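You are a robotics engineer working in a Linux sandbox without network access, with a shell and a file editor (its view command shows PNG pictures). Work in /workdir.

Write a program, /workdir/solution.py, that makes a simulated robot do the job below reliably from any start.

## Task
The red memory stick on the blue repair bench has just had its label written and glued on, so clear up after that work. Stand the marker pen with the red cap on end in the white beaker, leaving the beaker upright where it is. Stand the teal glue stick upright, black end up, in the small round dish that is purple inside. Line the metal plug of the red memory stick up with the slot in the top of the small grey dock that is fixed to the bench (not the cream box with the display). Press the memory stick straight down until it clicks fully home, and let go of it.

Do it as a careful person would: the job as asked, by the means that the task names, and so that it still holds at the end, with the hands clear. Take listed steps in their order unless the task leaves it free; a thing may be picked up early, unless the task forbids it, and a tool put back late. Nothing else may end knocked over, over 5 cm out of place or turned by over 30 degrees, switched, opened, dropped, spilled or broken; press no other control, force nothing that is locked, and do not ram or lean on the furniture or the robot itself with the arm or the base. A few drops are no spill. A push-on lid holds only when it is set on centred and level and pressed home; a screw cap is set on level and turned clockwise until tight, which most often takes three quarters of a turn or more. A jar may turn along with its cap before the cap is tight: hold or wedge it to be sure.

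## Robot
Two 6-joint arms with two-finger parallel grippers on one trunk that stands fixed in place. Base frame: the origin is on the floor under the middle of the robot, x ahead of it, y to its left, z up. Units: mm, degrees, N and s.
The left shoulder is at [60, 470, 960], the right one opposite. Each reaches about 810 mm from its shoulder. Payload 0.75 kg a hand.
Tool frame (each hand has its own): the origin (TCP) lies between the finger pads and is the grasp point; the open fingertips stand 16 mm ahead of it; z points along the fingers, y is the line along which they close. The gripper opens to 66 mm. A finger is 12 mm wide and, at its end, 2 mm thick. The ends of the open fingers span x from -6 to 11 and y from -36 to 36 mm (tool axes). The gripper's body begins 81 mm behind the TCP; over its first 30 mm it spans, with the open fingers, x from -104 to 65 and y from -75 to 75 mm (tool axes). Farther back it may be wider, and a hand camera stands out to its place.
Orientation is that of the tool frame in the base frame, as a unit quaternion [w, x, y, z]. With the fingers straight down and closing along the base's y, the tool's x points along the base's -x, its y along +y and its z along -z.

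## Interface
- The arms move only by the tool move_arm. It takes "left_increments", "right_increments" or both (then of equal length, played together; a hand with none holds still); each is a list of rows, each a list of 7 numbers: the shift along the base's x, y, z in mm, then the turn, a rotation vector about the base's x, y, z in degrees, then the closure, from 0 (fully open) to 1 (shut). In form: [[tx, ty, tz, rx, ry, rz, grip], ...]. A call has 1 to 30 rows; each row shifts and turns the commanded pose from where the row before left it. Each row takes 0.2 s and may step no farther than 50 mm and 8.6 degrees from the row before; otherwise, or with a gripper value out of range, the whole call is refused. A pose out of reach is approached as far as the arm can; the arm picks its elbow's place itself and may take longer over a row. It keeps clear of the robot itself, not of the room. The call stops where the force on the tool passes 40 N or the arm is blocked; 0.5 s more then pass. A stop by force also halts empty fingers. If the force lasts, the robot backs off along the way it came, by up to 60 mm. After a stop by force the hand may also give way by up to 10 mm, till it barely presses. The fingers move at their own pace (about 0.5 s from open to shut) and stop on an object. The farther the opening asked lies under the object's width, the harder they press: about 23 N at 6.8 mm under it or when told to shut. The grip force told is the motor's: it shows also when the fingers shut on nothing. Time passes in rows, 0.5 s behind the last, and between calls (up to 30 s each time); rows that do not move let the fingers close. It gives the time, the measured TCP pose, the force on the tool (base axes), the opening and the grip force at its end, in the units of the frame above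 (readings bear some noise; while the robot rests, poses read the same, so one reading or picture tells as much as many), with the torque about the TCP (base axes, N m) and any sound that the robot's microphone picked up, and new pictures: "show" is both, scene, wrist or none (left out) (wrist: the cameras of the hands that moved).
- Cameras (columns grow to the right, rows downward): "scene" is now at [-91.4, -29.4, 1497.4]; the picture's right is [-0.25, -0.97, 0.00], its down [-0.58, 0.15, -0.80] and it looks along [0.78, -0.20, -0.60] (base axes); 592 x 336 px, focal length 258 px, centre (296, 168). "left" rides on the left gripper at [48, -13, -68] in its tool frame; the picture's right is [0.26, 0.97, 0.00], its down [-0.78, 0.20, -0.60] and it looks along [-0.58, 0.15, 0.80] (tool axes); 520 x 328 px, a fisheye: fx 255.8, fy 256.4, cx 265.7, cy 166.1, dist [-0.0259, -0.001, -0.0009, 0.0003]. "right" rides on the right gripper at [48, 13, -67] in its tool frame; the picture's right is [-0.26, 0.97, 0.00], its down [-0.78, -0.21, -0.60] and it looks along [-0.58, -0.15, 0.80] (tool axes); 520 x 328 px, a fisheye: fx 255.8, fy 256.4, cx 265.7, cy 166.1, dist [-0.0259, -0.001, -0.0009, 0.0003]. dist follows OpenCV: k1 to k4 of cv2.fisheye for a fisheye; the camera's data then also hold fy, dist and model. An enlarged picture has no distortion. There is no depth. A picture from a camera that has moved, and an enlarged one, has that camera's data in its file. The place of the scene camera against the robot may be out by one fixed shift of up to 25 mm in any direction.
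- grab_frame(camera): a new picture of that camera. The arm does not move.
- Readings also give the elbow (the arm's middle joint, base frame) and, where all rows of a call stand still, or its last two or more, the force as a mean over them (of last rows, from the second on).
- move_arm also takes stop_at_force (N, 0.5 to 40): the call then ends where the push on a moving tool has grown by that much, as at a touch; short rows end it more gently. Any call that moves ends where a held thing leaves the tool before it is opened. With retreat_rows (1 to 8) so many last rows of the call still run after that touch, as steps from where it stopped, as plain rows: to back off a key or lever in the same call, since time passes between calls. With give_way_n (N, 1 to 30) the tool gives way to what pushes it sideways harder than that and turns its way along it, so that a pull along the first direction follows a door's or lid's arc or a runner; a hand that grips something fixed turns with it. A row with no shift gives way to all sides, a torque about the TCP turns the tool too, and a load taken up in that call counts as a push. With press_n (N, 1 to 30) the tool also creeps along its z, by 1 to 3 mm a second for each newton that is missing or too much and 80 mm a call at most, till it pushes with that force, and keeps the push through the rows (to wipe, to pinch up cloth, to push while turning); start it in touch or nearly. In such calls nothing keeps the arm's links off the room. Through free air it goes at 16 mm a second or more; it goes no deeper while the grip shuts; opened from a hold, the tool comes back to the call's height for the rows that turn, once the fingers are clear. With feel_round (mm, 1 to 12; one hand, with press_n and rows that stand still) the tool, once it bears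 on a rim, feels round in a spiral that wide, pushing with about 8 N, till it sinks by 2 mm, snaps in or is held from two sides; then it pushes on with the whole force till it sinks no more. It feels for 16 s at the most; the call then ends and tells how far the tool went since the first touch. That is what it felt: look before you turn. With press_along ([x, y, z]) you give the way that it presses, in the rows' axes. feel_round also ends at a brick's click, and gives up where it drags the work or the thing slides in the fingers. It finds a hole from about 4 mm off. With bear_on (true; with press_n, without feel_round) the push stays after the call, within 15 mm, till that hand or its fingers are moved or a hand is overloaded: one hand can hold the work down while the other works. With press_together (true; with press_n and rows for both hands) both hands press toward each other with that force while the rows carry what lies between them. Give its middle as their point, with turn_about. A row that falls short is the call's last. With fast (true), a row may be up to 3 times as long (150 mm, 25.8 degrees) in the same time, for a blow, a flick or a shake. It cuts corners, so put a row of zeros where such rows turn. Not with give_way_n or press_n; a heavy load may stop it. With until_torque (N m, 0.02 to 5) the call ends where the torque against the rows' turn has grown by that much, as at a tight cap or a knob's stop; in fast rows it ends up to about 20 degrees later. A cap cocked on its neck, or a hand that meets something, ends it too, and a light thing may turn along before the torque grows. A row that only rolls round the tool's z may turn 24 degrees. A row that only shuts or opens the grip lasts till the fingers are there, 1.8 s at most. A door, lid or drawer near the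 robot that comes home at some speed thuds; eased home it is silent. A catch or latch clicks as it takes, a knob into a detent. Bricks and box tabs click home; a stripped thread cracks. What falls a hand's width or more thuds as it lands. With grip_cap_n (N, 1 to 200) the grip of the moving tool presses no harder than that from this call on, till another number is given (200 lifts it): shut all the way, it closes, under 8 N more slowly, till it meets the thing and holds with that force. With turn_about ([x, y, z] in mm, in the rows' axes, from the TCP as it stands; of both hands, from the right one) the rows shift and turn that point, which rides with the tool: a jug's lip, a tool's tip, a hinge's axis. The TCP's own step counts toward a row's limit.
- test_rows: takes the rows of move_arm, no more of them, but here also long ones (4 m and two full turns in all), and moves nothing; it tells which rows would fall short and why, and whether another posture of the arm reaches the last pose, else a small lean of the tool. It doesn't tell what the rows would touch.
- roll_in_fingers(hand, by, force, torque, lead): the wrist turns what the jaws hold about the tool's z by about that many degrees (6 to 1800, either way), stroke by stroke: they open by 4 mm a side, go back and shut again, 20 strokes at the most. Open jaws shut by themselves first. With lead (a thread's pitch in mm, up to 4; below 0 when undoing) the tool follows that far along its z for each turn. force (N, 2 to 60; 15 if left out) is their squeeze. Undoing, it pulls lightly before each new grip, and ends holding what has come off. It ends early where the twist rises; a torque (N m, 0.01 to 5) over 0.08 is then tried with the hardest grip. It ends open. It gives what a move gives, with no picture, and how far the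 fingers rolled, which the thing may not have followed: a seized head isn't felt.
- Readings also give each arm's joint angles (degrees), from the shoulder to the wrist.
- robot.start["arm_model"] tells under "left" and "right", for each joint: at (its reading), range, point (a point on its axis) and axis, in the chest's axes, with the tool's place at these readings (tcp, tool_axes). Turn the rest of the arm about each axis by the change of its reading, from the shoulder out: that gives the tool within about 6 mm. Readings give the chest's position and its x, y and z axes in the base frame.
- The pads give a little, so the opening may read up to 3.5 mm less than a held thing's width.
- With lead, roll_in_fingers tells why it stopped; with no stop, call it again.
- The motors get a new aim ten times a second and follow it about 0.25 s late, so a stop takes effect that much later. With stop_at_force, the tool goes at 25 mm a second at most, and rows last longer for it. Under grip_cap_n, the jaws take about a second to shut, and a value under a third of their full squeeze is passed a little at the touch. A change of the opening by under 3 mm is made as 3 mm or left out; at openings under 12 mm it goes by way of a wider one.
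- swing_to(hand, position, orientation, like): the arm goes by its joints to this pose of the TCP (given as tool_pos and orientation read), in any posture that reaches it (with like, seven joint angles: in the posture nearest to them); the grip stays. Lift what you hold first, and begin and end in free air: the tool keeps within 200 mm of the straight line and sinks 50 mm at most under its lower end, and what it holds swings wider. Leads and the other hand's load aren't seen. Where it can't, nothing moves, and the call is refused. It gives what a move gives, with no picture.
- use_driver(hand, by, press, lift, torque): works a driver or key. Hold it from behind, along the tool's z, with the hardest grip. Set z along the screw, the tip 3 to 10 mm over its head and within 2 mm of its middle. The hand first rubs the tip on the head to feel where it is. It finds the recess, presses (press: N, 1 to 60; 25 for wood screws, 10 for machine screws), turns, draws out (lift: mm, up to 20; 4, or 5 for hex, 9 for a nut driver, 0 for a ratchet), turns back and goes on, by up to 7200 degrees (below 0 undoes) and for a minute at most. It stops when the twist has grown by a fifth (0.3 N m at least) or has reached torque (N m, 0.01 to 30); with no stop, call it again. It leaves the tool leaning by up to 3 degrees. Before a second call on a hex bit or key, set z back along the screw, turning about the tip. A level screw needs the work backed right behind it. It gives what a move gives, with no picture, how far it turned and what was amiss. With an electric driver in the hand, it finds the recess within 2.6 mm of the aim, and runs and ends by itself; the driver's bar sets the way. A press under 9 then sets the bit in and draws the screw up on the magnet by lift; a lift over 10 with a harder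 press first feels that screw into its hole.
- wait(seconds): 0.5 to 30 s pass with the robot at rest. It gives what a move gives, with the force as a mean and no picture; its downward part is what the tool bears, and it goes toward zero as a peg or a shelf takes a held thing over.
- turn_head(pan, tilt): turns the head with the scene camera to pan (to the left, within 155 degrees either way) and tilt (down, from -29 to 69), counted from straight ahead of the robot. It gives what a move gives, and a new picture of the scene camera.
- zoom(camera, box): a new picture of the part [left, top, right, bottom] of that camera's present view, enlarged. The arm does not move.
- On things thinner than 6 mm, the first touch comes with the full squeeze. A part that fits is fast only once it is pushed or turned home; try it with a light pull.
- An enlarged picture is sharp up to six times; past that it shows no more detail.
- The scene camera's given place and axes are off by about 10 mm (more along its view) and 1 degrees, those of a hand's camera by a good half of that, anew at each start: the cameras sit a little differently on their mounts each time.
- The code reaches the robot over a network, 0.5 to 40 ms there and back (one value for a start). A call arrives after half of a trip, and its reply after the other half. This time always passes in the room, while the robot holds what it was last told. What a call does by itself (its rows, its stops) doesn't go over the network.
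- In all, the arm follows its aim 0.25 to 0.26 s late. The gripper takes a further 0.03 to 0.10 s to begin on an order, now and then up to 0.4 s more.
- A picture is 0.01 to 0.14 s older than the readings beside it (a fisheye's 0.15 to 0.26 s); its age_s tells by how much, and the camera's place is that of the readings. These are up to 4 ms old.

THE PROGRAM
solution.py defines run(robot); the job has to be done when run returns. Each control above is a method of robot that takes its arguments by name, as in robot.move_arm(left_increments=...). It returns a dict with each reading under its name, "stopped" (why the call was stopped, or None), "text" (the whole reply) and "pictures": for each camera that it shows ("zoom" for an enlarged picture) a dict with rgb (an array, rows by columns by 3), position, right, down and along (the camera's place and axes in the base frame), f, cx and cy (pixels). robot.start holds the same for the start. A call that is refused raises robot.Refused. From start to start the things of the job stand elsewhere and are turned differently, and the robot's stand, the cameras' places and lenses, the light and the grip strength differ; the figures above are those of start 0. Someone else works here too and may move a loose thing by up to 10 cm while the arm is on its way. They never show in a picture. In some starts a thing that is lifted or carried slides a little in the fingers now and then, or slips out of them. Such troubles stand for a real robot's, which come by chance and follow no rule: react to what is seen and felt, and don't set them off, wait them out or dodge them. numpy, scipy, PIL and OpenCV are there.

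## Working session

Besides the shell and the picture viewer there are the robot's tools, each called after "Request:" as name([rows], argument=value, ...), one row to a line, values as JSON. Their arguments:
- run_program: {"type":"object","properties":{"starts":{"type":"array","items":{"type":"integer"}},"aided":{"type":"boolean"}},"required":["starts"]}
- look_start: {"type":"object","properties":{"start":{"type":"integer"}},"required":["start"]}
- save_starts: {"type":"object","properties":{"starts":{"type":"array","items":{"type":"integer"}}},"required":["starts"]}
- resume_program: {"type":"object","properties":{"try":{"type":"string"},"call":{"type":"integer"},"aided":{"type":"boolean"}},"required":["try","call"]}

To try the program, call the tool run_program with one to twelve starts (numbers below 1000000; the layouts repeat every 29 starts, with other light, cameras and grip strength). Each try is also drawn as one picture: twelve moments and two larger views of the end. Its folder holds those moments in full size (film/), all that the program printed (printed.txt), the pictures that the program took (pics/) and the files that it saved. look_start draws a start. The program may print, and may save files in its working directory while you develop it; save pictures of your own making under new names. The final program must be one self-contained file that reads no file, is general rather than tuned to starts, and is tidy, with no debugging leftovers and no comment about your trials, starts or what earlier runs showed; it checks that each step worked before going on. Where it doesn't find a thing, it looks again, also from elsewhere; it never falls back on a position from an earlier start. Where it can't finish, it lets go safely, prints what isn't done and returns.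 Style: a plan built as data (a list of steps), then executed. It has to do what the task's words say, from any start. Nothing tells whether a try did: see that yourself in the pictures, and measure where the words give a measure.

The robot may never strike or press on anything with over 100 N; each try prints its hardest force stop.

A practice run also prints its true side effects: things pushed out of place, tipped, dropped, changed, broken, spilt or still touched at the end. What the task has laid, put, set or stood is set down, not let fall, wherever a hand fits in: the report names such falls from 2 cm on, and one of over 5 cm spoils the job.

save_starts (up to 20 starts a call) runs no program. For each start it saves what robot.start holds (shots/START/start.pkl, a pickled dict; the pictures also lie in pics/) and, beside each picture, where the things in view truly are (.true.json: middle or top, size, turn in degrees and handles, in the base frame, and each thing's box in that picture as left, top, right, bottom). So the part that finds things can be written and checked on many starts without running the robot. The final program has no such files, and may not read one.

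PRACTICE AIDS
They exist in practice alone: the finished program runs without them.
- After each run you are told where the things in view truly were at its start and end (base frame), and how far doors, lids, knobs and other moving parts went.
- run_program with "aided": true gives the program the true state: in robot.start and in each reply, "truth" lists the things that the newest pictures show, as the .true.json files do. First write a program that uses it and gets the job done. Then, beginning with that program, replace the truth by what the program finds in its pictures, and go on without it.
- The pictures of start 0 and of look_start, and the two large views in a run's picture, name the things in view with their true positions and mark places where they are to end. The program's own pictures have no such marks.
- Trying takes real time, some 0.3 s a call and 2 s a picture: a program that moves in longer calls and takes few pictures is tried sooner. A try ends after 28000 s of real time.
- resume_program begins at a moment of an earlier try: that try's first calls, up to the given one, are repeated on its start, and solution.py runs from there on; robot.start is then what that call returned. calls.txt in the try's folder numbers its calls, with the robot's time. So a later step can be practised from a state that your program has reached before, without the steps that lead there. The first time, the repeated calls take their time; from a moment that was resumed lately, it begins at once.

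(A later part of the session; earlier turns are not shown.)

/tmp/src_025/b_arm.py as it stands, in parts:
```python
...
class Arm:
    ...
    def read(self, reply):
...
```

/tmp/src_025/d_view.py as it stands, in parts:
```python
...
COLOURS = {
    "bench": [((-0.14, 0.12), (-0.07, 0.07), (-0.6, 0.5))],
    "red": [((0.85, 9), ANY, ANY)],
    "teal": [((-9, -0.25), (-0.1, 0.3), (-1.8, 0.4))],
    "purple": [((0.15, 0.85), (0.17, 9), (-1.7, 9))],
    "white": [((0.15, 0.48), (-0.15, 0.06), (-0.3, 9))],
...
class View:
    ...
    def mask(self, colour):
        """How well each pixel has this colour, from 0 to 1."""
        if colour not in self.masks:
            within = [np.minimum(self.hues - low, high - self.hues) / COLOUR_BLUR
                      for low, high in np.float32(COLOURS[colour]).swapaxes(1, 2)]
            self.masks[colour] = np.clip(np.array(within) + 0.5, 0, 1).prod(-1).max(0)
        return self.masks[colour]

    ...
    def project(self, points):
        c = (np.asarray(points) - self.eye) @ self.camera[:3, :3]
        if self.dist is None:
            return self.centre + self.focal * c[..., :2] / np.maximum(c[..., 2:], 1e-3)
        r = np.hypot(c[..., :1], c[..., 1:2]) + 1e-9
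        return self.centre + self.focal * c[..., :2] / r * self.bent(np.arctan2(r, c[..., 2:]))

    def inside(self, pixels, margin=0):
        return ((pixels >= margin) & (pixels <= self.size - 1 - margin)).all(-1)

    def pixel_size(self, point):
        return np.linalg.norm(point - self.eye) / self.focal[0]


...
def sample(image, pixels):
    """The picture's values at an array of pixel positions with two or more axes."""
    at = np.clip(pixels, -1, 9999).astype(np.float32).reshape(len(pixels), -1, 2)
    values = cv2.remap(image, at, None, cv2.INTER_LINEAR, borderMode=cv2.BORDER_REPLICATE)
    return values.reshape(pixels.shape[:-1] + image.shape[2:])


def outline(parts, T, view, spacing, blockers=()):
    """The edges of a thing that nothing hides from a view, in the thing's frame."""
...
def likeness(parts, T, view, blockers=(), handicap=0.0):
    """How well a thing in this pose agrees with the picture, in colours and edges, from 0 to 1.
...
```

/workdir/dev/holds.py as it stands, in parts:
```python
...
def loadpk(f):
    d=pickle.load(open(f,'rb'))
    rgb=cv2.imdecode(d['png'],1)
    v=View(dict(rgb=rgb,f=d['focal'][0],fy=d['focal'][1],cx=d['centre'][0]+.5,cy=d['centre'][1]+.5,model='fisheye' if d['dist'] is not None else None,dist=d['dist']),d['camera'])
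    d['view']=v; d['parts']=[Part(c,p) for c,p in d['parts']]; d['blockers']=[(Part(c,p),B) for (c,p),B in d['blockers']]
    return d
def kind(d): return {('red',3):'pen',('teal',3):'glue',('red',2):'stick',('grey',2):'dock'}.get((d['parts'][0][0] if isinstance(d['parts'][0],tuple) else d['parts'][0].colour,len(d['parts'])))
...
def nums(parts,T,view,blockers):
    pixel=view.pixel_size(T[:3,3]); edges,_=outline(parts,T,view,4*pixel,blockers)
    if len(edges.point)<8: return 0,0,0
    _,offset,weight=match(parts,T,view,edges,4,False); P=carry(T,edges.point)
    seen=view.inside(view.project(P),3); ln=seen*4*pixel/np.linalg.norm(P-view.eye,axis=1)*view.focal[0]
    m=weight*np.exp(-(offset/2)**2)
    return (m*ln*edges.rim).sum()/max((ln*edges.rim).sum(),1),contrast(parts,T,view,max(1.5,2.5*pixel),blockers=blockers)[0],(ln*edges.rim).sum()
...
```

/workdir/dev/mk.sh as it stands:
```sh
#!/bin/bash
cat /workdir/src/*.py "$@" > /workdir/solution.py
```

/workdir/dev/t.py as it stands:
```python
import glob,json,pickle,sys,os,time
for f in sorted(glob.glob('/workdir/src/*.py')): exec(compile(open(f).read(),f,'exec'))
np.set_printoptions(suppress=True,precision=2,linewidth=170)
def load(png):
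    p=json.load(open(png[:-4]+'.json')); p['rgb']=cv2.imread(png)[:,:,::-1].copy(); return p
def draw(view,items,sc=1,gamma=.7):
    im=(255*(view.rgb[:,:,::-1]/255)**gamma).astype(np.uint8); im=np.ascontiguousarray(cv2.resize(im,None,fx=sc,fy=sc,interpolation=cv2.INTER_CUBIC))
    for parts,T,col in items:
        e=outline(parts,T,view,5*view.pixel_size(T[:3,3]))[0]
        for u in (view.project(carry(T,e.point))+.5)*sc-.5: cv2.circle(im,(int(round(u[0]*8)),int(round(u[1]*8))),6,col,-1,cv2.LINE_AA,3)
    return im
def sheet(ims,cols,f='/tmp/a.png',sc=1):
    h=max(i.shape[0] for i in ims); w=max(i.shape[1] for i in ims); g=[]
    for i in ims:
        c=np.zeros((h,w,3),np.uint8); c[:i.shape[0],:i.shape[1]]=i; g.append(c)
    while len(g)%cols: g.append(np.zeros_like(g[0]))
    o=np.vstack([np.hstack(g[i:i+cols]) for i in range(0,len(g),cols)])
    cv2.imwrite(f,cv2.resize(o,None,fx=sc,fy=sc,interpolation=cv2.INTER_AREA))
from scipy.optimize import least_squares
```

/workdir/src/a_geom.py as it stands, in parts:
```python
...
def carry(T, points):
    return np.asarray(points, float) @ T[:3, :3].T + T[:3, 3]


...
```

```bash
cd /workdir; sed -n 146,165p runs/026_start2/log.txt | cut -c1-170; echo; sed -n 183,232p runs/026_start15/log.txt | cut -c1-170; echo; sed -n 192,222p runs/026_start10/log.txt | cut -c1-170
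```

```text
clear_hands #78
 travel left #78
  q [  0.  -19.1  91.5  -0.5 106.4   0.5] err [  0.2   4.1 -11.2  -0.6   5.5   0.6] op 0.0
review #79
 find beaker scene #79
   locate v030 white 1 like 0.98 d [-0. -0. -0.] [-0.1 -0.4 -2. ]
  found (array([ 616.7, -181.3,  960. ]), [0.0, 0.0, 1.0]) (array([ 626., -183.,  960.]), 122.0, 0)
 find dish scene #81
   locate v031 purple 2 like 0.92 d [-0.  -0.  -0.1] [ 0.   0.2 -3. ]
  found (array([555.1,  26.5, 906. ]), [0.0, 0.0, 1.0]) (array([566.,  25., 906.]), 117.0, 0)
  locate v032 teal 3 like 0.1 d [-2.2  0.9 -0. ] [ 0.   0.  -0.2]
 find glue stick scene #83
   locate v033 teal 3 like 0.0 d [-0.3 -1.9 -0. ] [-0.  0.  0.]
   locate v034 teal 3 like 0.45 d [ 1.9  2.3 -0. ] [-0.1  0.1  0.4]
   locate v035 teal 3 like 0.45 d [-2.6 -1.4 -0. ] [ 0.  -0.   0.4]
   locate v036 teal 3 like 0.41 d [ 5.5  4.1 -0. ] [-0.1  0.1  0.9]
   locate v037 teal 3 like 0.47 d [ 5.2 -1.7  0. ] [ 0.  -0.   3.3]
   locate v038 teal 3 like 0.37 d [-2.5 -3.1 -0. ] [-0.  0.  4.]
   locate v039 teal 3 like 0.41 d [-1.7 -1.2  0. ] [ 0.1 -0.1  0.1]
  UNSEEN (array([455.6, 137.6, 949. ]), [0.0, 0.0, 1.0]) (array([516., -15., 913.]), 10.0, 90)

carry_out glue #103
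 examine glue stick #104
  look_at left #104
   travel left #105
    q [40.2 39.2 41.8 -0.9 80.6 -0.2] err [ 0.2  0.1  2.7 -0.2 -1.5  0.3] op 66.0
   take_bearings left #106
     locate v050 cream 9 like 0.72 d [-0.2  0.8 -0.1] [ 0.  -0.1  0. ]
    bias [-0.1 -0.1  0.1  0.7 -0.4  0.6  6.  -3.   0.9 -0.   0.2  0.1]
   locate v051 teal 3 like 0.69 d [-12.5  -3.4   7. ] [-0.6  1.4 -3.6]
   locate v052 teal 3 like 0.78 d [-6.2 -2.9 -2.8] [ 0.3 -0.3  2.2]
  clear_hands #109
   travel left #109
    q [  0.1 -23.8 100.7  -0.1 102.   -0.2] err [ 0.1 -0.6 -2.1  0.   1.2 -0. ] op 66.0
 best_way glue #110
  -> grip(left m0.54 op42 at[ 6.6 12.3 17.8] z[-0.47, -0.88, 0.02] x[-0.01, -0.02, -1.0])
 better_place glue #110
  best_way glue #110
   -> None
  best_way glue #110
   -> grip(left m3.80 op42 at[-0.   6.4 22.5] z[0.0, -0.82, -0.57] x[0.0, 0.57, -0.82])
  best_way glue #110
   -> grip(left m3.04 op42 at[ 2.5  9.9 12.9] z[-0.21, -0.84, -0.5] x[0.12, 0.49, -0.87])
  best_way glue #110
   -> None
  best_way glue #110
   -> grip(left m3.67 op42 at[-0.   6.4 22.5] z[0.0, -0.82, -0.57] x[-0.0, 0.57, -0.82])
  best_way glue #110
   -> None
  best_way glue #110
   -> None
  best_way glue #110
   -> None
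  best_way glue #110
   -> grip(left m3.80 op42 at[-0.   6.4 22.5] z[0.0, -0.82, -0.57] x[0.0, 0.57, -0.82])
  best_way glue #110
   -> grip(left m3.45 op42 at[ 1.   8.1 23.7] z[-0.1, -0.81, -0.57] x[0.07, 0.57, -0.82])
  -> grip(left m1.23 op42 at[ 0.9  7.3 11.6] z[-0.09, -0.75, 0.66] x[-0.08, -0.65, -0.75]) (array([472. , 140. , 913.1]), np.float64(-125.9747941258406))
 look_over grip(left m1.23 op42 at[ 0.9  7.3 11.6] z[-0.09, -0.75, 0.66] x[-0.08, -0.65, -0.75]) glue stick #110
  look_at left #110
   travel left #110
    q [ 63.6  35.2  67.6 -52.7  68.6  94.8] err [ 0.1  1.2  0.9 -0.3  0.1  0.4] op 66.0
   take_bearings left #111
     locate v053 cream 11 like 0.56 d [ 1.5  2.3 -1.2] [0.7 0.2 0.7]
    bias [ 0.3 -0.   0.1  0.3 -0.7  1.3  6.7  0.1  1.1 -0.3  0.3 -0.4]
  find beaker #112
    locate v054 white 1 like 0.95 d [-0.1  0.  -0.1] [0.2 0.6 0.8]
   found (array([ 652.8, -207.3,  960. ]), [0.0, 0.0, 1.0]) (array([ 651., -202.,  960.]), -147.0, 0)
  sight left glue stick #113
    locate v055 teal 3 like 0.45 d [-8.5 -2.3 -1.4] [ 0.2 -0.6  2.5]
   TROUBLE the glue stick is not where it was

carry_out glue #103
 examine glue stick #104
 best_way glue #104
  -> None
 better_place glue #104
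  best_way glue #104
   -> grip(left m2.00 op42 at[ 5.9 11.1 28.5] z[-0.36, -0.68, -0.64] x[0.3, 0.57, -0.77])
  best_way glue #104
   -> grip(left m2.78 op42 at[ 2.3  9.  25.8] z[-0.19, -0.74, -0.64] x[0.16, 0.62, -0.77])
  best_way glue #104
   -> grip(left m3.48 op42 at[ 0.   5.9 23. ] z[-0.0, -0.77, -0.64] x[-0.0, 0.64, -0.77])
  best_way glue #104
   -> grip(left m3.25 op42 at[ 2.4  9.5 24.9] z[-0.2, -0.79, -0.57] x[0.14, 0.56, -0.82])
  best_way glue #104
   -> grip(left m3.48 op42 at[ 0.   5.9 23. ] z[-0.0, -0.77, -0.64] x[-0.0, 0.64, -0.77])
  best_way glue #104
   -> grip(left m2.86 op42 at[-4.4 11.4 22.5] z[0.34, -0.88, -0.34] x[-0.12, 0.32, -0.94])
  -> grip(left m0.73 op35 at[ 0.   6.4 43.7] z[-0.0, -0.82, -0.57] x[-0.0, -0.57, 0.82]) (array([712. , 188. , 913.1]), np.float64(119.84069660499807))
 look_over grip(left m0.73 op35 at[ 0.   6.4 43.7] z[-0.0, -0.82, -0.57] x[-0.0, -0.57, 0.82]) glue stick #104
  look_at left #104
   travel left #105
    q [ 41.9  15.9  87.8 -16.   45.2  29.6] err [ 0.1  0.9  1.  -0.7 -0.6  0.9] op 65.7
   take_bearings left #106
     locate v050 cream 9 like 0.73 d [0.5 0.9 0.6] [0.2 0.  0.5]
    bias [ -0.4   0.1   0.   -1.3   0.    0.8  28.1 -11.7  -0.4   0.2   0.2  -0.5]
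  find beaker #107
    locate v051 white 1 like 0.99 d [-0.1  0.  -0.1] [-0.1 -0.4  2. ]
   found (array([ 669.7, -134.9,  960. ]), [0.0, 0.0, 1.0]) (array([ 638., -129.,  960.]), -105.0, 0)
  sight left glue stick #108
    locate v052 teal 3 like 0.49 d [-1.7  1.1  0.1] [1.1 1.4 0.4]
   TROUBLE the glue stick is not where it was
```

```bash
cd /workdir; python3 - <<'E'
import cv2,numpy as np
exec(open('/workdir/dev/t.py').read())
L=[('2',34),('2',37),('15',52),('15',55),('10',52),('10',50)]
sheet([cv2.imread(f'runs/026_start{s}/v{n:03d}.jpg') for s,n in L],3)
E
```

```text
(no output)
```

View /tmp/a.png

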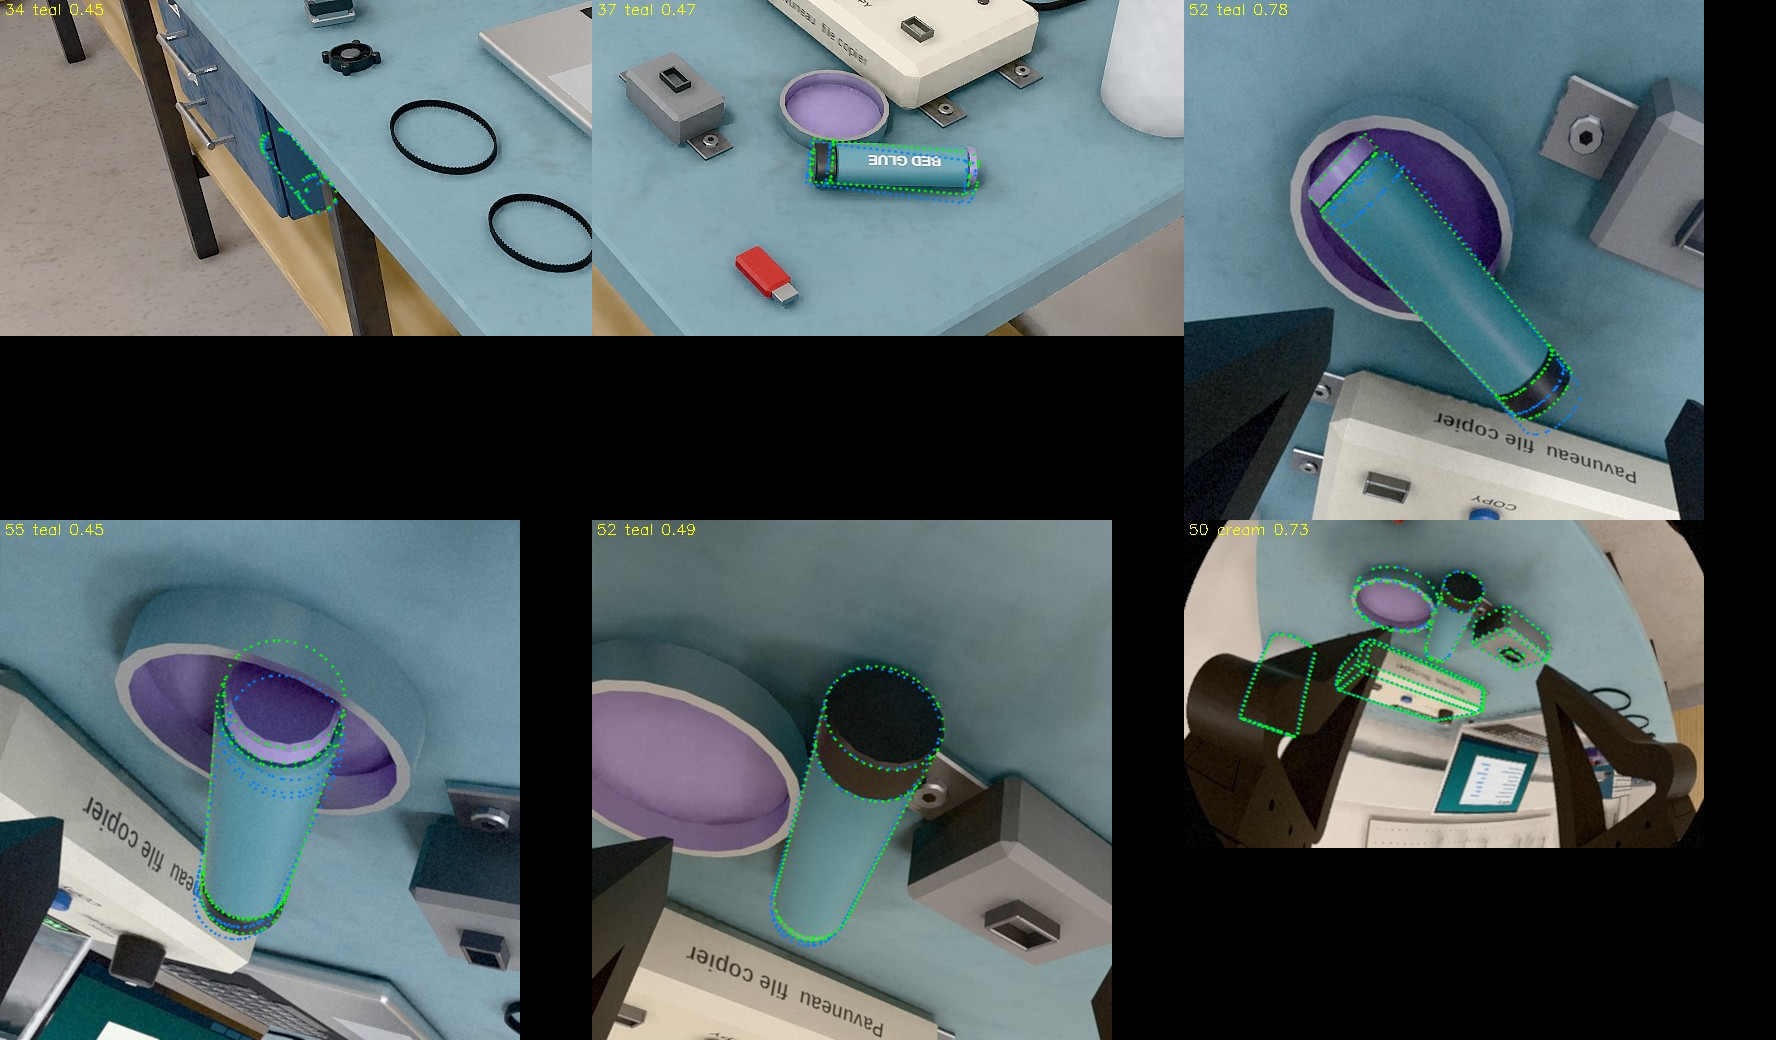

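```bash
cd /workdir; cat > dev/teal.py <<'E'
exec(open('/workdir/dev/holds.py').read().split("if __name__")[0])
rows=[]
for f in sorted(glob.glob('/workdir/runs/02[2-6]*/v*.pkl')):
    d=pickle.load(open(f,'rb'))
    if kind(d)!='glue': continue
    d=loadpk(f); v=d['view']; T=d['T']; parts=d['parts']; px=v.pixel_size(T[:3,3]); w=max(1.5,2.5*px)
    e,_=outline(parts,T,v,3.0,d['blockers']); own=e.rim&(e.part==0)
    if own.sum()<8: continue
    I=v.project(carry(T,e.point[own]-w*e.outward[own]))[None]; O=v.project(carry(T,e.point[own]+w*e.outward[own]))[None]
    ok=(v.inside(I)&v.inside(O))[0]
    if ok.sum()<8: continue
    hi=sample(v.hues,I)[0][ok]; ho=sample(v.hues,O)[0][ok]
    s,c,L=nums(parts,T,v,d['blockers'])
    if s>0.6: print(f[14:-4],'up ' if abs(T[2,2])>.8 else 'lie','hold' if d['args'][2][1]<1 else '    ','px%.2f like%.2f s%.2f c%.2f'%(px,d['like'],s,c),'in',np.percentile(hi,[25,75],axis=0).T.round(2).ravel(),'out',np.median(ho,0).round(2))
E
python3 dev/teal.py | awk '!/hold/' | head -70
```

```text
022_start39/v010 up       px0.56 like0.63 s0.68 c0.58 in [-0.57 -0.27  0.01  0.05 -0.44 -0.04] out [ 0.    0.   -0.02]
022_start39/v012 up       px0.56 like0.66 s0.68 c0.63 in [-0.58 -0.28  0.01  0.05 -0.44 -0.05] out [-0.    0.   -0.04]
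024_start47/v005 up       px0.62 like0.75 s0.82 c0.68 in [-0.67  0.12  0.01  0.06 -0.71 -0.25] out [-0.07 -0.01 -0.45]
024_start47/v009 up       px0.62 like0.75 s0.84 c0.67 in [-0.71  0.11  0.02  0.06 -0.72 -0.23] out [-0.07 -0.01 -0.53]
024_start47/v020 up       px0.63 like0.72 s0.91 c0.57 in [-0.91  0.14 -0.04  0.06 -0.68  0.06] out [-0.    0.   -0.54]
024_start47/v021 up       px0.62 like0.61 s0.62 c0.60 in [-0.69 -0.34  0.03  0.05 -1.09 -0.36] out [-0.13  0.   -0.4 ]
024_start47/v024 up       px0.62 like0.59 s0.62 c0.56 in [-0.71 -0.38  0.02  0.06 -0.92 -0.35] out [-0.19  0.   -0.39]
024_start47/v053 up       px0.62 like0.74 s0.81 c0.68 in [-0.68  0.11  0.01  0.06 -0.71 -0.24] out [-0.07 -0.02 -0.43]
024_start47/v077 up       px0.27 like0.73 s0.84 c0.63 in [-1.05 -0.25 -0.02  0.05 -0.77 -0.25] out [ 0.01  0.   -0.2 ]
024_start47/v078 up       px0.29 like0.72 s0.81 c0.64 in [-1.13 -0.31 -0.03  0.05 -0.86 -0.46] out [ 0.02 -0.   -0.15]
024_start52/v026 up       px0.34 like0.75 s0.87 c0.65 in [-0.6  -0.28  0.02  0.05 -0.3  -0.13] out [ 0.06 -0.01 -0.3 ]
024_start52/v027 up       px0.26 like0.73 s0.79 c0.68 in [-0.69 -0.43  0.02  0.05 -0.4  -0.25] out [ 0.06 -0.   -0.48]
025_start0/v053 lie      px0.59 like0.70 s0.82 c0.59 in [-0.29 -0.26  0.    0.02 -0.09 -0.03] out [ 0.32  0.12 -0.37]
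025_start0/v065 lie      px0.59 like0.75 s0.80 c0.70 in [-0.41 -0.26  0.    0.03 -0.58 -0.05] out [ 0.32  0.04 -0.45]
025_start0/v075 lie      px0.59 like0.71 s0.84 c0.60 in [-0.29 -0.26  0.    0.02 -0.08 -0.03] out [ 0.32  0.11 -0.32]
025_start0/v076 lie      px0.59 like0.69 s0.82 c0.59 in [-0.29 -0.24  0.    0.05 -0.11 -0.04] out [ 0.33  0.12 -0.3 ]
025_start0/v085 lie      px0.59 like0.71 s0.78 c0.65 in [-0.51 -0.25  0.    0.03 -0.75 -0.04] out [ 0.34  0.08 -0.41]
025_start0/v086 lie      px0.59 like0.72 s0.78 c0.66 in [-0.5  -0.25  0.    0.03 -0.76 -0.04] out [ 0.33  0.06 -0.42]
025_start0/v096 lie      px0.30 like0.58 s0.64 c0.52 in [-0.37 -0.23 -0.01  0.04 -0.07 -0.02] out [ 0.4   0.05 -0.57]
025_start0/v097 lie      px0.30 like0.57 s0.62 c0.53 in [-0.36 -0.23 -0.01  0.04 -0.11 -0.04] out [ 0.39  0.05 -0.58]
025_start0/v100 lie      px0.30 like0.58 s0.62 c0.54 in [-0.37 -0.23 -0.01  0.04 -0.1  -0.04] out [ 0.4   0.05 -0.62]
025_start0/v105 lie      px0.59 like0.75 s0.80 c0.70 in [-0.5  -0.27  0.01  0.04 -0.72 -0.04] out [ 0.32  0.02 -0.46]
025_start0/v106 lie      px0.59 like0.73 s0.79 c0.67 in [-0.51 -0.25  0.    0.03 -0.77 -0.04] out [ 0.33  0.03 -0.43]
025_start0/v118 lie      px0.59 like0.72 s0.79 c0.66 in [-0.49 -0.25  0.    0.03 -0.65 -0.04] out [ 0.33  0.04 -0.44]
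025_start0/v128 lie      px0.59 like0.72 s0.81 c0.64 in [-0.3  -0.26  0.01  0.02 -0.07 -0.03] out [ 0.32  0.11 -0.27]
025_start0/v129 lie      px0.59 like0.71 s0.84 c0.60 in [-0.29 -0.26  0.01  0.01 -0.08 -0.03] out [ 0.32  0.11 -0.3 ]
025_start0/v138 lie      px0.59 like0.73 s0.80 c0.67 in [-0.52 -0.25  0.    0.03 -0.72 -0.04] out [ 0.33  0.05 -0.43]
025_start0/v145 lie      px0.30 like0.59 s0.63 c0.56 in [-0.35 -0.23 -0.02  0.04 -0.07 -0.  ] out [ 0.41  0.05 -0.59]
025_start0/v147 lie      px0.31 like0.58 s0.62 c0.55 in [-0.37 -0.24 -0.01  0.04 -0.12 -0.04] out [ 0.38  0.05 -0.61]
025_start0/v149 lie      px0.30 like0.56 s0.62 c0.50 in [-0.37 -0.23 -0.01  0.03 -0.09 -0.03] out [ 0.39  0.05 -0.58]
025_start0/v154 lie      px0.59 like0.69 s0.77 c0.61 in [-0.54 -0.24  0.    0.03 -0.68 -0.05] out [ 0.33  0.05 -0.45]
025_start0/v155 lie      px0.59 like0.70 s0.79 c0.63 in [-0.52 -0.24  0.    0.04 -0.7  -0.04] out [ 0.34  0.04 -0.43]
025_start0/v157 lie      px0.59 like0.73 s0.82 c0.65 in [-0.54 -0.25  0.    0.04 -0.75 -0.05] out [ 0.33  0.05 -0.48]
025_start0/v167 lie      px0.59 like0.72 s0.82 c0.63 in [-0.57 -0.25  0.    0.02 -0.65 -0.05] out [ 0.32  0.03 -0.45]
025_start0/v177 lie      px0.59 like0.72 s0.81 c0.63 in [-0.29 -0.26  0.01  0.02 -0.08 -0.03] out [ 0.32  0.11 -0.3 ]
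025_start0/v178 lie      px0.59 like0.71 s0.81 c0.62 in [-0.3  -0.26  0.01  0.02 -0.08 -0.03] out [ 0.32  0.11 -0.3 ]
025_start0/v182 lie      px0.59 like0.72 s0.85 c0.61 in [-0.29 -0.26  0.01  0.02 -0.07 -0.03] out [ 0.32  0.11 -0.31]
025_start0/v187 lie      px0.59 like0.74 s0.80 c0.68 in [-0.45 -0.25  0.    0.03 -0.76 -0.05] out [ 0.33  0.05 -0.48]
025_start0/v188 lie      px0.59 like0.74 s0.80 c0.68 in [-0.5  -0.26  0.    0.03 -0.7  -0.05] out [ 0.33  0.05 -0.43]
025_start0/v202 lie      px0.30 like0.58 s0.62 c0.55 in [-0.36 -0.23 -0.01  0.03 -0.09 -0.02] out [ 0.39  0.05 -0.61]
025_start0/v207 lie      px0.59 like0.75 s0.82 c0.69 in [-0.48 -0.25  0.    0.03 -0.74 -0.05] out [ 0.33  0.04 -0.42]
025_start0/v208 lie      px0.59 like0.72 s0.77 c0.67 in [-0.48 -0.25  0.    0.02 -0.78 -0.05] out [ 0.33  0.04 -0.47]
025_start0/v213 lie      px0.59 like0.48 s0.67 c0.35 in [-0.3  -0.19  0.    0.05 -0.27 -0.05] out [ 0.29  0.02 -0.41]
025_start0/v220 lie      px0.59 like0.75 s0.81 c0.69 in [-0.47 -0.25  0.    0.02 -0.65 -0.04] out [ 0.32  0.01 -0.43]
025_start0/v221 lie      px0.59 like0.73 s0.82 c0.65 in [-0.43 -0.25  0.    0.03 -0.63 -0.04] out [ 0.33  0.02 -0.46]
025_start0/v230 lie      px0.59 like0.72 s0.83 c0.62 in [-0.29 -0.26  0.    0.02 -0.08 -0.04] out [ 0.32  0.11 -0.31]
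025_start0/v231 lie      px0.59 like0.71 s0.85 c0.59 in [-0.29 -0.25  0.    0.02 -0.06 -0.03] out [ 0.32  0.11 -0.31]
025_start0/v240 lie      px0.59 like0.74 s0.81 c0.68 in [-0.51 -0.26  0.01  0.02 -0.77 -0.05] out [ 0.33  0.04 -0.47]
025_start0/v242 lie      px0.59 like0.73 s0.79 c0.67 in [-0.51 -0.26  0.    0.03 -0.68 -0.05] out [ 0.33  0.04 -0.43]
025_start0/v251 lie      px0.29 like0.59 s0.64 c0.54 in [-0.36 -0.23 -0.01  0.04 -0.06 -0.  ] out [ 0.41  0.06 -0.56]
025_start0/v252 lie      px0.30 like0.57 s0.61 c0.53 in [-0.35 -0.23 -0.01  0.04 -0.09 -0.03] out [ 0.4   0.06 -0.55]
025_start0/v255 lie      px0.30 like0.59 s0.63 c0.55 in [-0.37 -0.23 -0.02  0.03 -0.09 -0.02] out [ 0.38  0.06 -0.58]
025_start0/v263 lie      px0.59 like0.59 s0.77 c0.45 in [-0.27 -0.24  0.    0.06 -0.23 -0.05] out [ 0.32  0.04 -0.46]
025_start0/v264 lie      px0.59 like0.74 s0.80 c0.69 in [-0.51 -0.26  0.    0.03 -0.68 -0.05] out [ 0.32  0.04 -0.42]
025_start0/v266 lie      px0.59 like0.74 s0.80 c0.69 in [-0.53 -0.25  0.    0.03 -0.76 -0.05] out [ 0.33  0.04 -0.47]
025_start0/v276 lie      px0.59 like0.69 s0.79 c0.61 in [-0.56 -0.25  0.    0.02 -0.71 -0.04] out [ 0.32  0.05 -0.44]
025_start0/v286 lie      px0.59 like0.66 s0.82 c0.53 in [-0.27 -0.24  0.    0.02 -0.07 -0.02] out [ 0.32  0.12 -0.31]
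025_start0/v287 lie      px0.59 like0.63 s0.80 c0.49 in [-0.26 -0.23  0.    0.03 -0.08 -0.03] out [ 0.32  0.11 -0.3 ]
025_start0/v296 lie      px0.59 like0.72 s0.79 c0.67 in [-0.59 -0.25  0.    0.02 -0.76 -0.05] out [ 0.33  0.05 -0.47]
025_start0/v298 lie      px0.59 like0.73 s0.80 c0.66 in [-0.46 -0.25  0.    0.03 -0.76 -0.04] out [ 0.33  0.04 -0.42]
025_start0/v308 lie      px0.29 like0.59 s0.63 c0.55 in [-0.37 -0.24 -0.01  0.03 -0.08 -0.02] out [ 0.39  0.05 -0.58]
025_start0/v311 lie      px0.30 like0.57 s0.62 c0.53 in [-0.35 -0.23 -0.01  0.04 -0.08 -0.03] out [ 0.39  0.06 -0.62]
025_start0/v316 lie      px0.59 like0.73 s0.80 c0.68 in [-0.54 -0.25  0.    0.03 -0.61 -0.04] out [ 0.33  0.03 -0.42]
025_start0/v317 lie      px0.59 like0.73 s0.80 c0.66 in [-0.46 -0.25  0.    0.02 -0.75 -0.05] out [ 0.33  0.03 -0.42]
025_start0/v329 lie      px0.59 like0.71 s0.80 c0.63 in [-0.5  -0.24  0.    0.03 -0.68 -0.05] out [ 0.33  0.03 -0.45]
025_start0/v339 lie      px0.59 like0.65 s0.83 c0.51 in [-0.27 -0.23  0.    0.02 -0.08 -0.02] out [ 0.32  0.11 -0.32]
025_start0/v340 lie      px0.59 like0.67 s0.84 c0.53 in [-0.29 -0.24  0.    0.02 -0.07 -0.02] out [ 0.32  0.11 -0.31]
025_start0/v349 lie      px0.59 like0.74 s0.79 c0.69 in [-0.51 -0.26  0.    0.02 -0.71 -0.05] out [ 0.33  0.04 -0.48]
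025_start0/v350 lie      px0.58 like0.56 s0.61 c0.52 in [-0.32 -0.24  0.01  0.03 -0.08  0.04] out [-0.26  0.01 -0.04]
025_start0/v360 lie      px0.29 like0.56 s0.61 c0.52 in [-0.34 -0.23 -0.01  0.04 -0.06  0.  ] out [ 0.4   0.05 -0.56]Traceback (most recent call last):
  File "/workdir/dev/teal.py", line 14, in <module>
    if s>0.6: print(f[14:-4],'up ' if abs(T[2,2])>.8 else 'lie','hold' if d['args'][2][1]<1 else '    ','px%.2f like%.2f s%.2f c%.2f'%(px,d['like'],s,c),'in',np.percentile(hi,[25,75],axis=0).T.round(2).ravel(),'out',np.median(ho,0).round(2))
              ~~~~~^^^^^^^^^^^^^^^^^^^^^^^^^^^^^^^^^^^^^^^^^^^^^^^^^^^^^^^^^^^^^^^^^^^^^^^^^^^^^^^^^^^^^^^^^^^^^^^^^^^^^^^^^^^^^^^^^^^^^^^^^^^^^^^^^^^^^^^^^^^^^^^^^^^^^^^^^^^^^^^^^^^^^^^^^^^^^^^^^^^^^^^^^^^^^^^^^^^^^^^^^^^^^^^^^^^^^^^^^^^^^^
BrokenPipeError: [Errno 32] Broken pipe
```

```bash
cd /workdir; cat > dev/teal.py <<'E'
exec(open('/workdir/dev/holds.py').read().split("if __name__")[0])
old=list(COLOURS['teal']); G={}
opts=[old,old+[((-9,-0.17),(-0.1,0.3),(-0.25,0.4))],old+[((-9,-0.13),(-0.1,0.3),(-0.25,0.4))],[((-9,-0.17),(-0.1,0.3),(-1.8,0.4))]]
for f in sorted(glob.glob('/workdir/runs/02[0-6]*/v*.pkl')):
    d=pickle.load(open(f,'rb'))
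    if kind(d)!='glue': continue
    tr=d['truth'].get('glue'); T=d['T']; hold=d['args'][2][1]<1
    if hold: key='hold'
    elif tr is None: continue
    else:
        dist=np.linalg.norm(T[:3,3]-tr[0]); up=abs(T[2,2])>.8; tup=tr[2]<30
        key=('true' if dist<40 and up==tup else 'false')+(' up' if up else ' lie')
    if len([1 for g in G.get(key,[]) if g[0]==f.split('/')[3]])>=6: continue
    d=loadpk(f); v=d['view']; r=[]
    for o in opts:
        COLOURS['teal']=o; v.masks={}; r.append(likeness(d['parts'],T,v,d['blockers']).like)
    G.setdefault(key,[]).append((f.split('/')[3],f[-8:-4],r))
for k,g in G.items():
    a=np.array([x[2] for x in g]); print(k,len(a)); print(np.percentile(a,[0,10,50,90,100],axis=0).T)
    if 'false' in k: print([(x[0],x[1],np.round(x[2],2).tolist()) for x in g if x[2][1]>.6])
E
python3 dev/teal.py
```

```text
true up 18
[[0.59 0.62 0.72 0.75 0.75]
 [0.59 0.65 0.72 0.75 0.75]
 [0.59 0.65 0.72 0.75 0.76]
 [0.55 0.63 0.71 0.75 0.75]]
false lie 60
[[0.41 0.41 0.44 0.49 0.6 ]
 [0.4  0.41 0.44 0.49 0.6 ]
 [0.4  0.41 0.44 0.48 0.6 ]
 [0.33 0.41 0.44 0.48 0.6 ]]
[]
hold 143
[[0.46 0.69 0.79 0.85 0.93]
 [0.51 0.7  0.79 0.85 0.93]
 [0.54 0.72 0.79 0.86 0.93]
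 [0.52 0.71 0.78 0.85 0.93]]
true lie 75
[[0.4  0.44 0.63 0.71 0.75]
 [0.3  0.47 0.66 0.74 0.83]
 [0.3  0.46 0.67 0.75 0.84]
 [0.34 0.46 0.66 0.73 0.83]]
```

```bash
cd /workdir; cat > /tmp/x.py <<'E'
exec(open('/workdir/dev/holds.py').read().split("if __name__")[0])
old=list(COLOURS['teal']); ims=[]
for f in ['026_start2/v037','026_start10/v052','026_start15/v055','022_start39/v010','024_start47/v024']:
    d=loadpk(f'/workdir/runs/{f}.pkl'); v=d['view']; T=d['T']; r=[]
    for o in (old,old+[((-9,-0.15),(-0.1,0.3),(-0.25,0.4))]):
        COLOURS['teal']=o; v.masks={}; r.append(np.round(nums(d['parts'],T,v,d['blockers']),2))
    print(f,r)
    h=np.clip((-v.hues[...,0])*400+60,0,255).astype(np.uint8)
    ims+=[cv2.resize(i,None,fx=.6,fy=.6) for i in (draw(v,[]),cv2.cvtColor(h,8),cv2.cvtColor(np.uint8(v.mask('teal')*255),8))]
sheet(ims,6)
E
python3 /tmp/x.py
```

```text
026_start2/v037 [array([  0.6 ,   0.37, 484.42]), array([  0.6 ,   0.4 , 484.42])]
026_start10/v052 [array([  0.8 ,   0.3 , 905.35]), array([  0.8 ,   0.45, 905.35])]
026_start15/v055 [array([  0.76,   0.26, 766.46]), array([  0.76,   0.49, 766.46])]
022_start39/v010 [array([  0.68,   0.58, 486.15]), array([  0.68,   0.65, 486.15])]
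024_start47/v024 [array([  0.62,   0.56, 203.61]), array([  0.62,   0.56, 203.61])]
```

View /tmp/a.png

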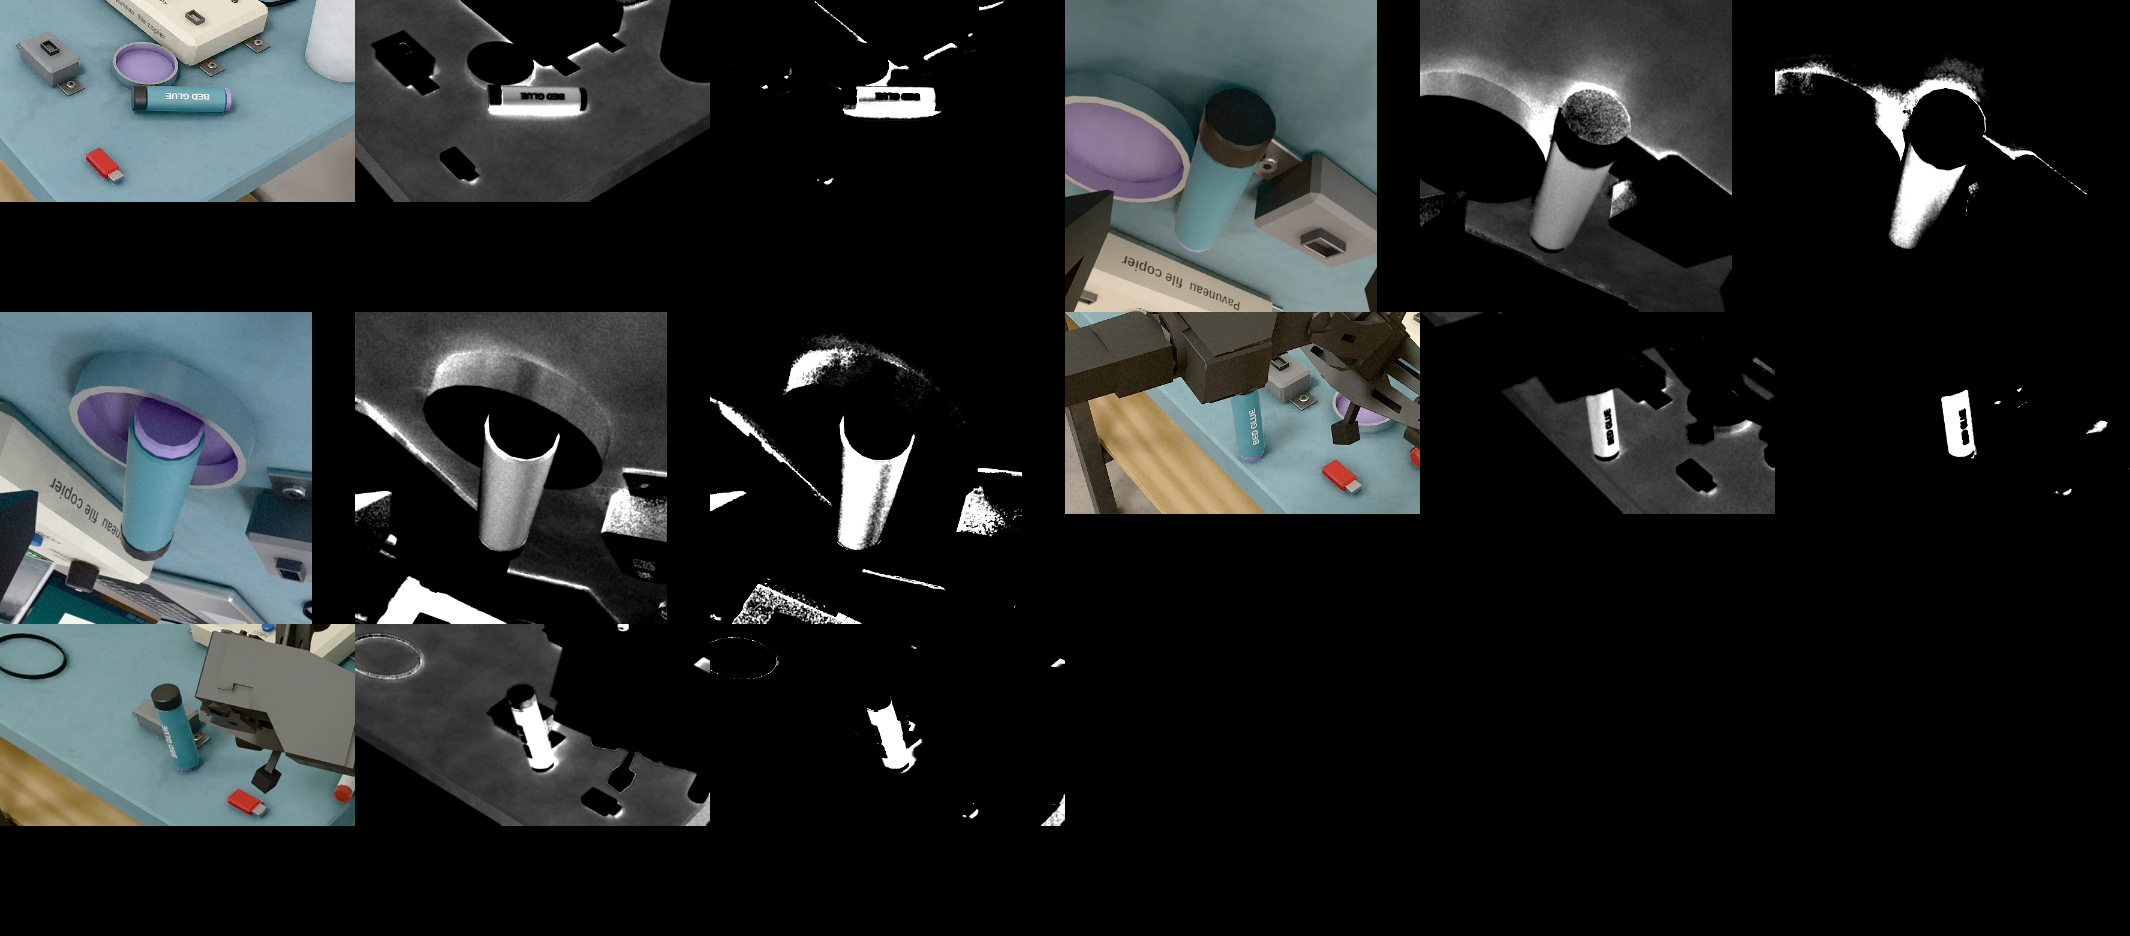

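```bash
cd /workdir; python3 - <<'E'
f='src/d_view.py'; s=open(f).read()
s=s.replace('''"teal": [((-9, -0.25), (-0.1, 0.3), (-1.8, 0.4))],''','''"teal": [((-9, -0.25), (-0.1, 0.3), (-1.8, 0.4)), ((-9, -0.15), (-0.1, 0.3), (-0.25, 0.4))],''')
open(f,'w').write(s)
E
sed -n 566,591p runs/026_start5/log.txt | cut -c1-190; grep -n -A12 "^carry_out stick" runs/026_start5/log.txt | sed -n 1,3p; awk 'NR>429 && NR<549' runs/026_start5/log.txt | grep -E "^ [a-z]|->" | cut -c1-150 | grep -v "best_way\|   ->"
```

```text
 find memory stick scene #246
   locate v111 red 2 like 0.0 d [-1.6 -1.3 -0. ] [ 0.  -0.  -0.7]
   locate v112 red 2 like 0.0 d [-1.1  1.9 -0. ] [ 0. -0. -0.]
   locate v113 red 2 like 0.95 d [-0.2  0.2 -0. ] [-0.   0.   1.7]
  found (array([573.9, 138.3, 909. ]), [-0.85, -0.52, 0.0]) (array([588., 124., 909.]), 30.0, 90)
  cpu 3.27
 clear_hands #250
 STATES ['done', 'done', 'open']
carry_out stick #250
 examine memory stick #251
  look_at left #251
   travel left #252
    q [33.2 33.8 51.3 -1.  79.3  0.4] err [ 0.4  0.2  1.8 -0.3 -1.   0.8] op 65.9
   take_bearings left #253
     locate v114 cream 8 like 0.82 d [ 1.3  0.2 -1. ] [ 0.4 -0.2  0.1]
    bias [ -1.4  -0.1  -0.2   0.9  -3.6  -1.3 -33.9   6.1  -0.7  -0.5   0.8   0.2]
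   locate v115 red 2 like 0.96 d [ 0.1  0.5 -0.4] [0.8 0.7 0. ]
   locate v116 red 2 like 0.69 d [-7.   3.7  9.3] [-0.2 -0.  -0.4]
  clear_hands #256
   travel left #256
    q [ -0.2 -23.3 100.7   0.1 102.3  -0.3] err [-0.1 -0.  -2.   0.1  1.4 -0.2] op 65.9
 best_way stick #257
  -> None
 better_place stick #257
  -> None None
 TROUBLE no hand can take the memory stick so as to press the memory stick into the dock
429:carry_out stick #188
430- best_way stick #189
431-  -> grip(left m1.89 op35 at[ 3.6 14.5 19. ] z[-0.22, -0.88, -0.42] x[0.1, 0.41, -0.91])
  -> grip(left m1.89 op35 at[ 3.6 14.5 19. ] z[-0.22, -0.88, -0.42] x[0.1, 0.41, -0.91])
 better_place stick #189
  -> grip(left m1.13 op34 at[-0.  12.1  5. ] z[0.0, -0.87, 0.5] x[0.0, 0.5, 0.87]) (array([504. , 220. , 904.5]), np.float64(-114.62071671514495))
 look_over grip(left m1.13 op34 at[-0.  12.1  5. ] z[0.0, -0.87, 0.5] x[0.0, 0.5, 0.87]) memory stick #189
 pick grip(left m1.13 op34 at[-0.  12.1  5. ] z[0.0, -0.87, 0.5] x[0.0, 0.5, 0.87]) memory stick #194
 set_down left #207
 clear_hands #215
 find memory stick #216
  -> grip(left m3.01 op34 at[-0.  12.5 16.6] z[0.0, -0.94, -0.34] x[-0.0, 0.34, -0.94])
 look_over grip(left m3.01 op34 at[-0.  12.5 16.6] z[0.0, -0.94, -0.34] x[-0.0, 0.34, -0.94]) memory stick #217
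  -> grip(left m3.04 op34 at[-0.  12.5 16.6] z[-0.0, -0.94, -0.34] x[-0.0, 0.34, -0.94])
 pick grip(left m3.04 op34 at[-0.  12.5 16.6] z[-0.0, -0.94, -0.34] x[-0.0, 0.34, -0.94]) memory stick #222
 best_seat stick left #235
  -> m1.43 tool z [0.66, -0.65, -0.38] x [-0.27, 0.27, -0.92]
```

```bash
cd /workdir; dev/mk.sh dev/dbg.py
```

```text
(no output)
```

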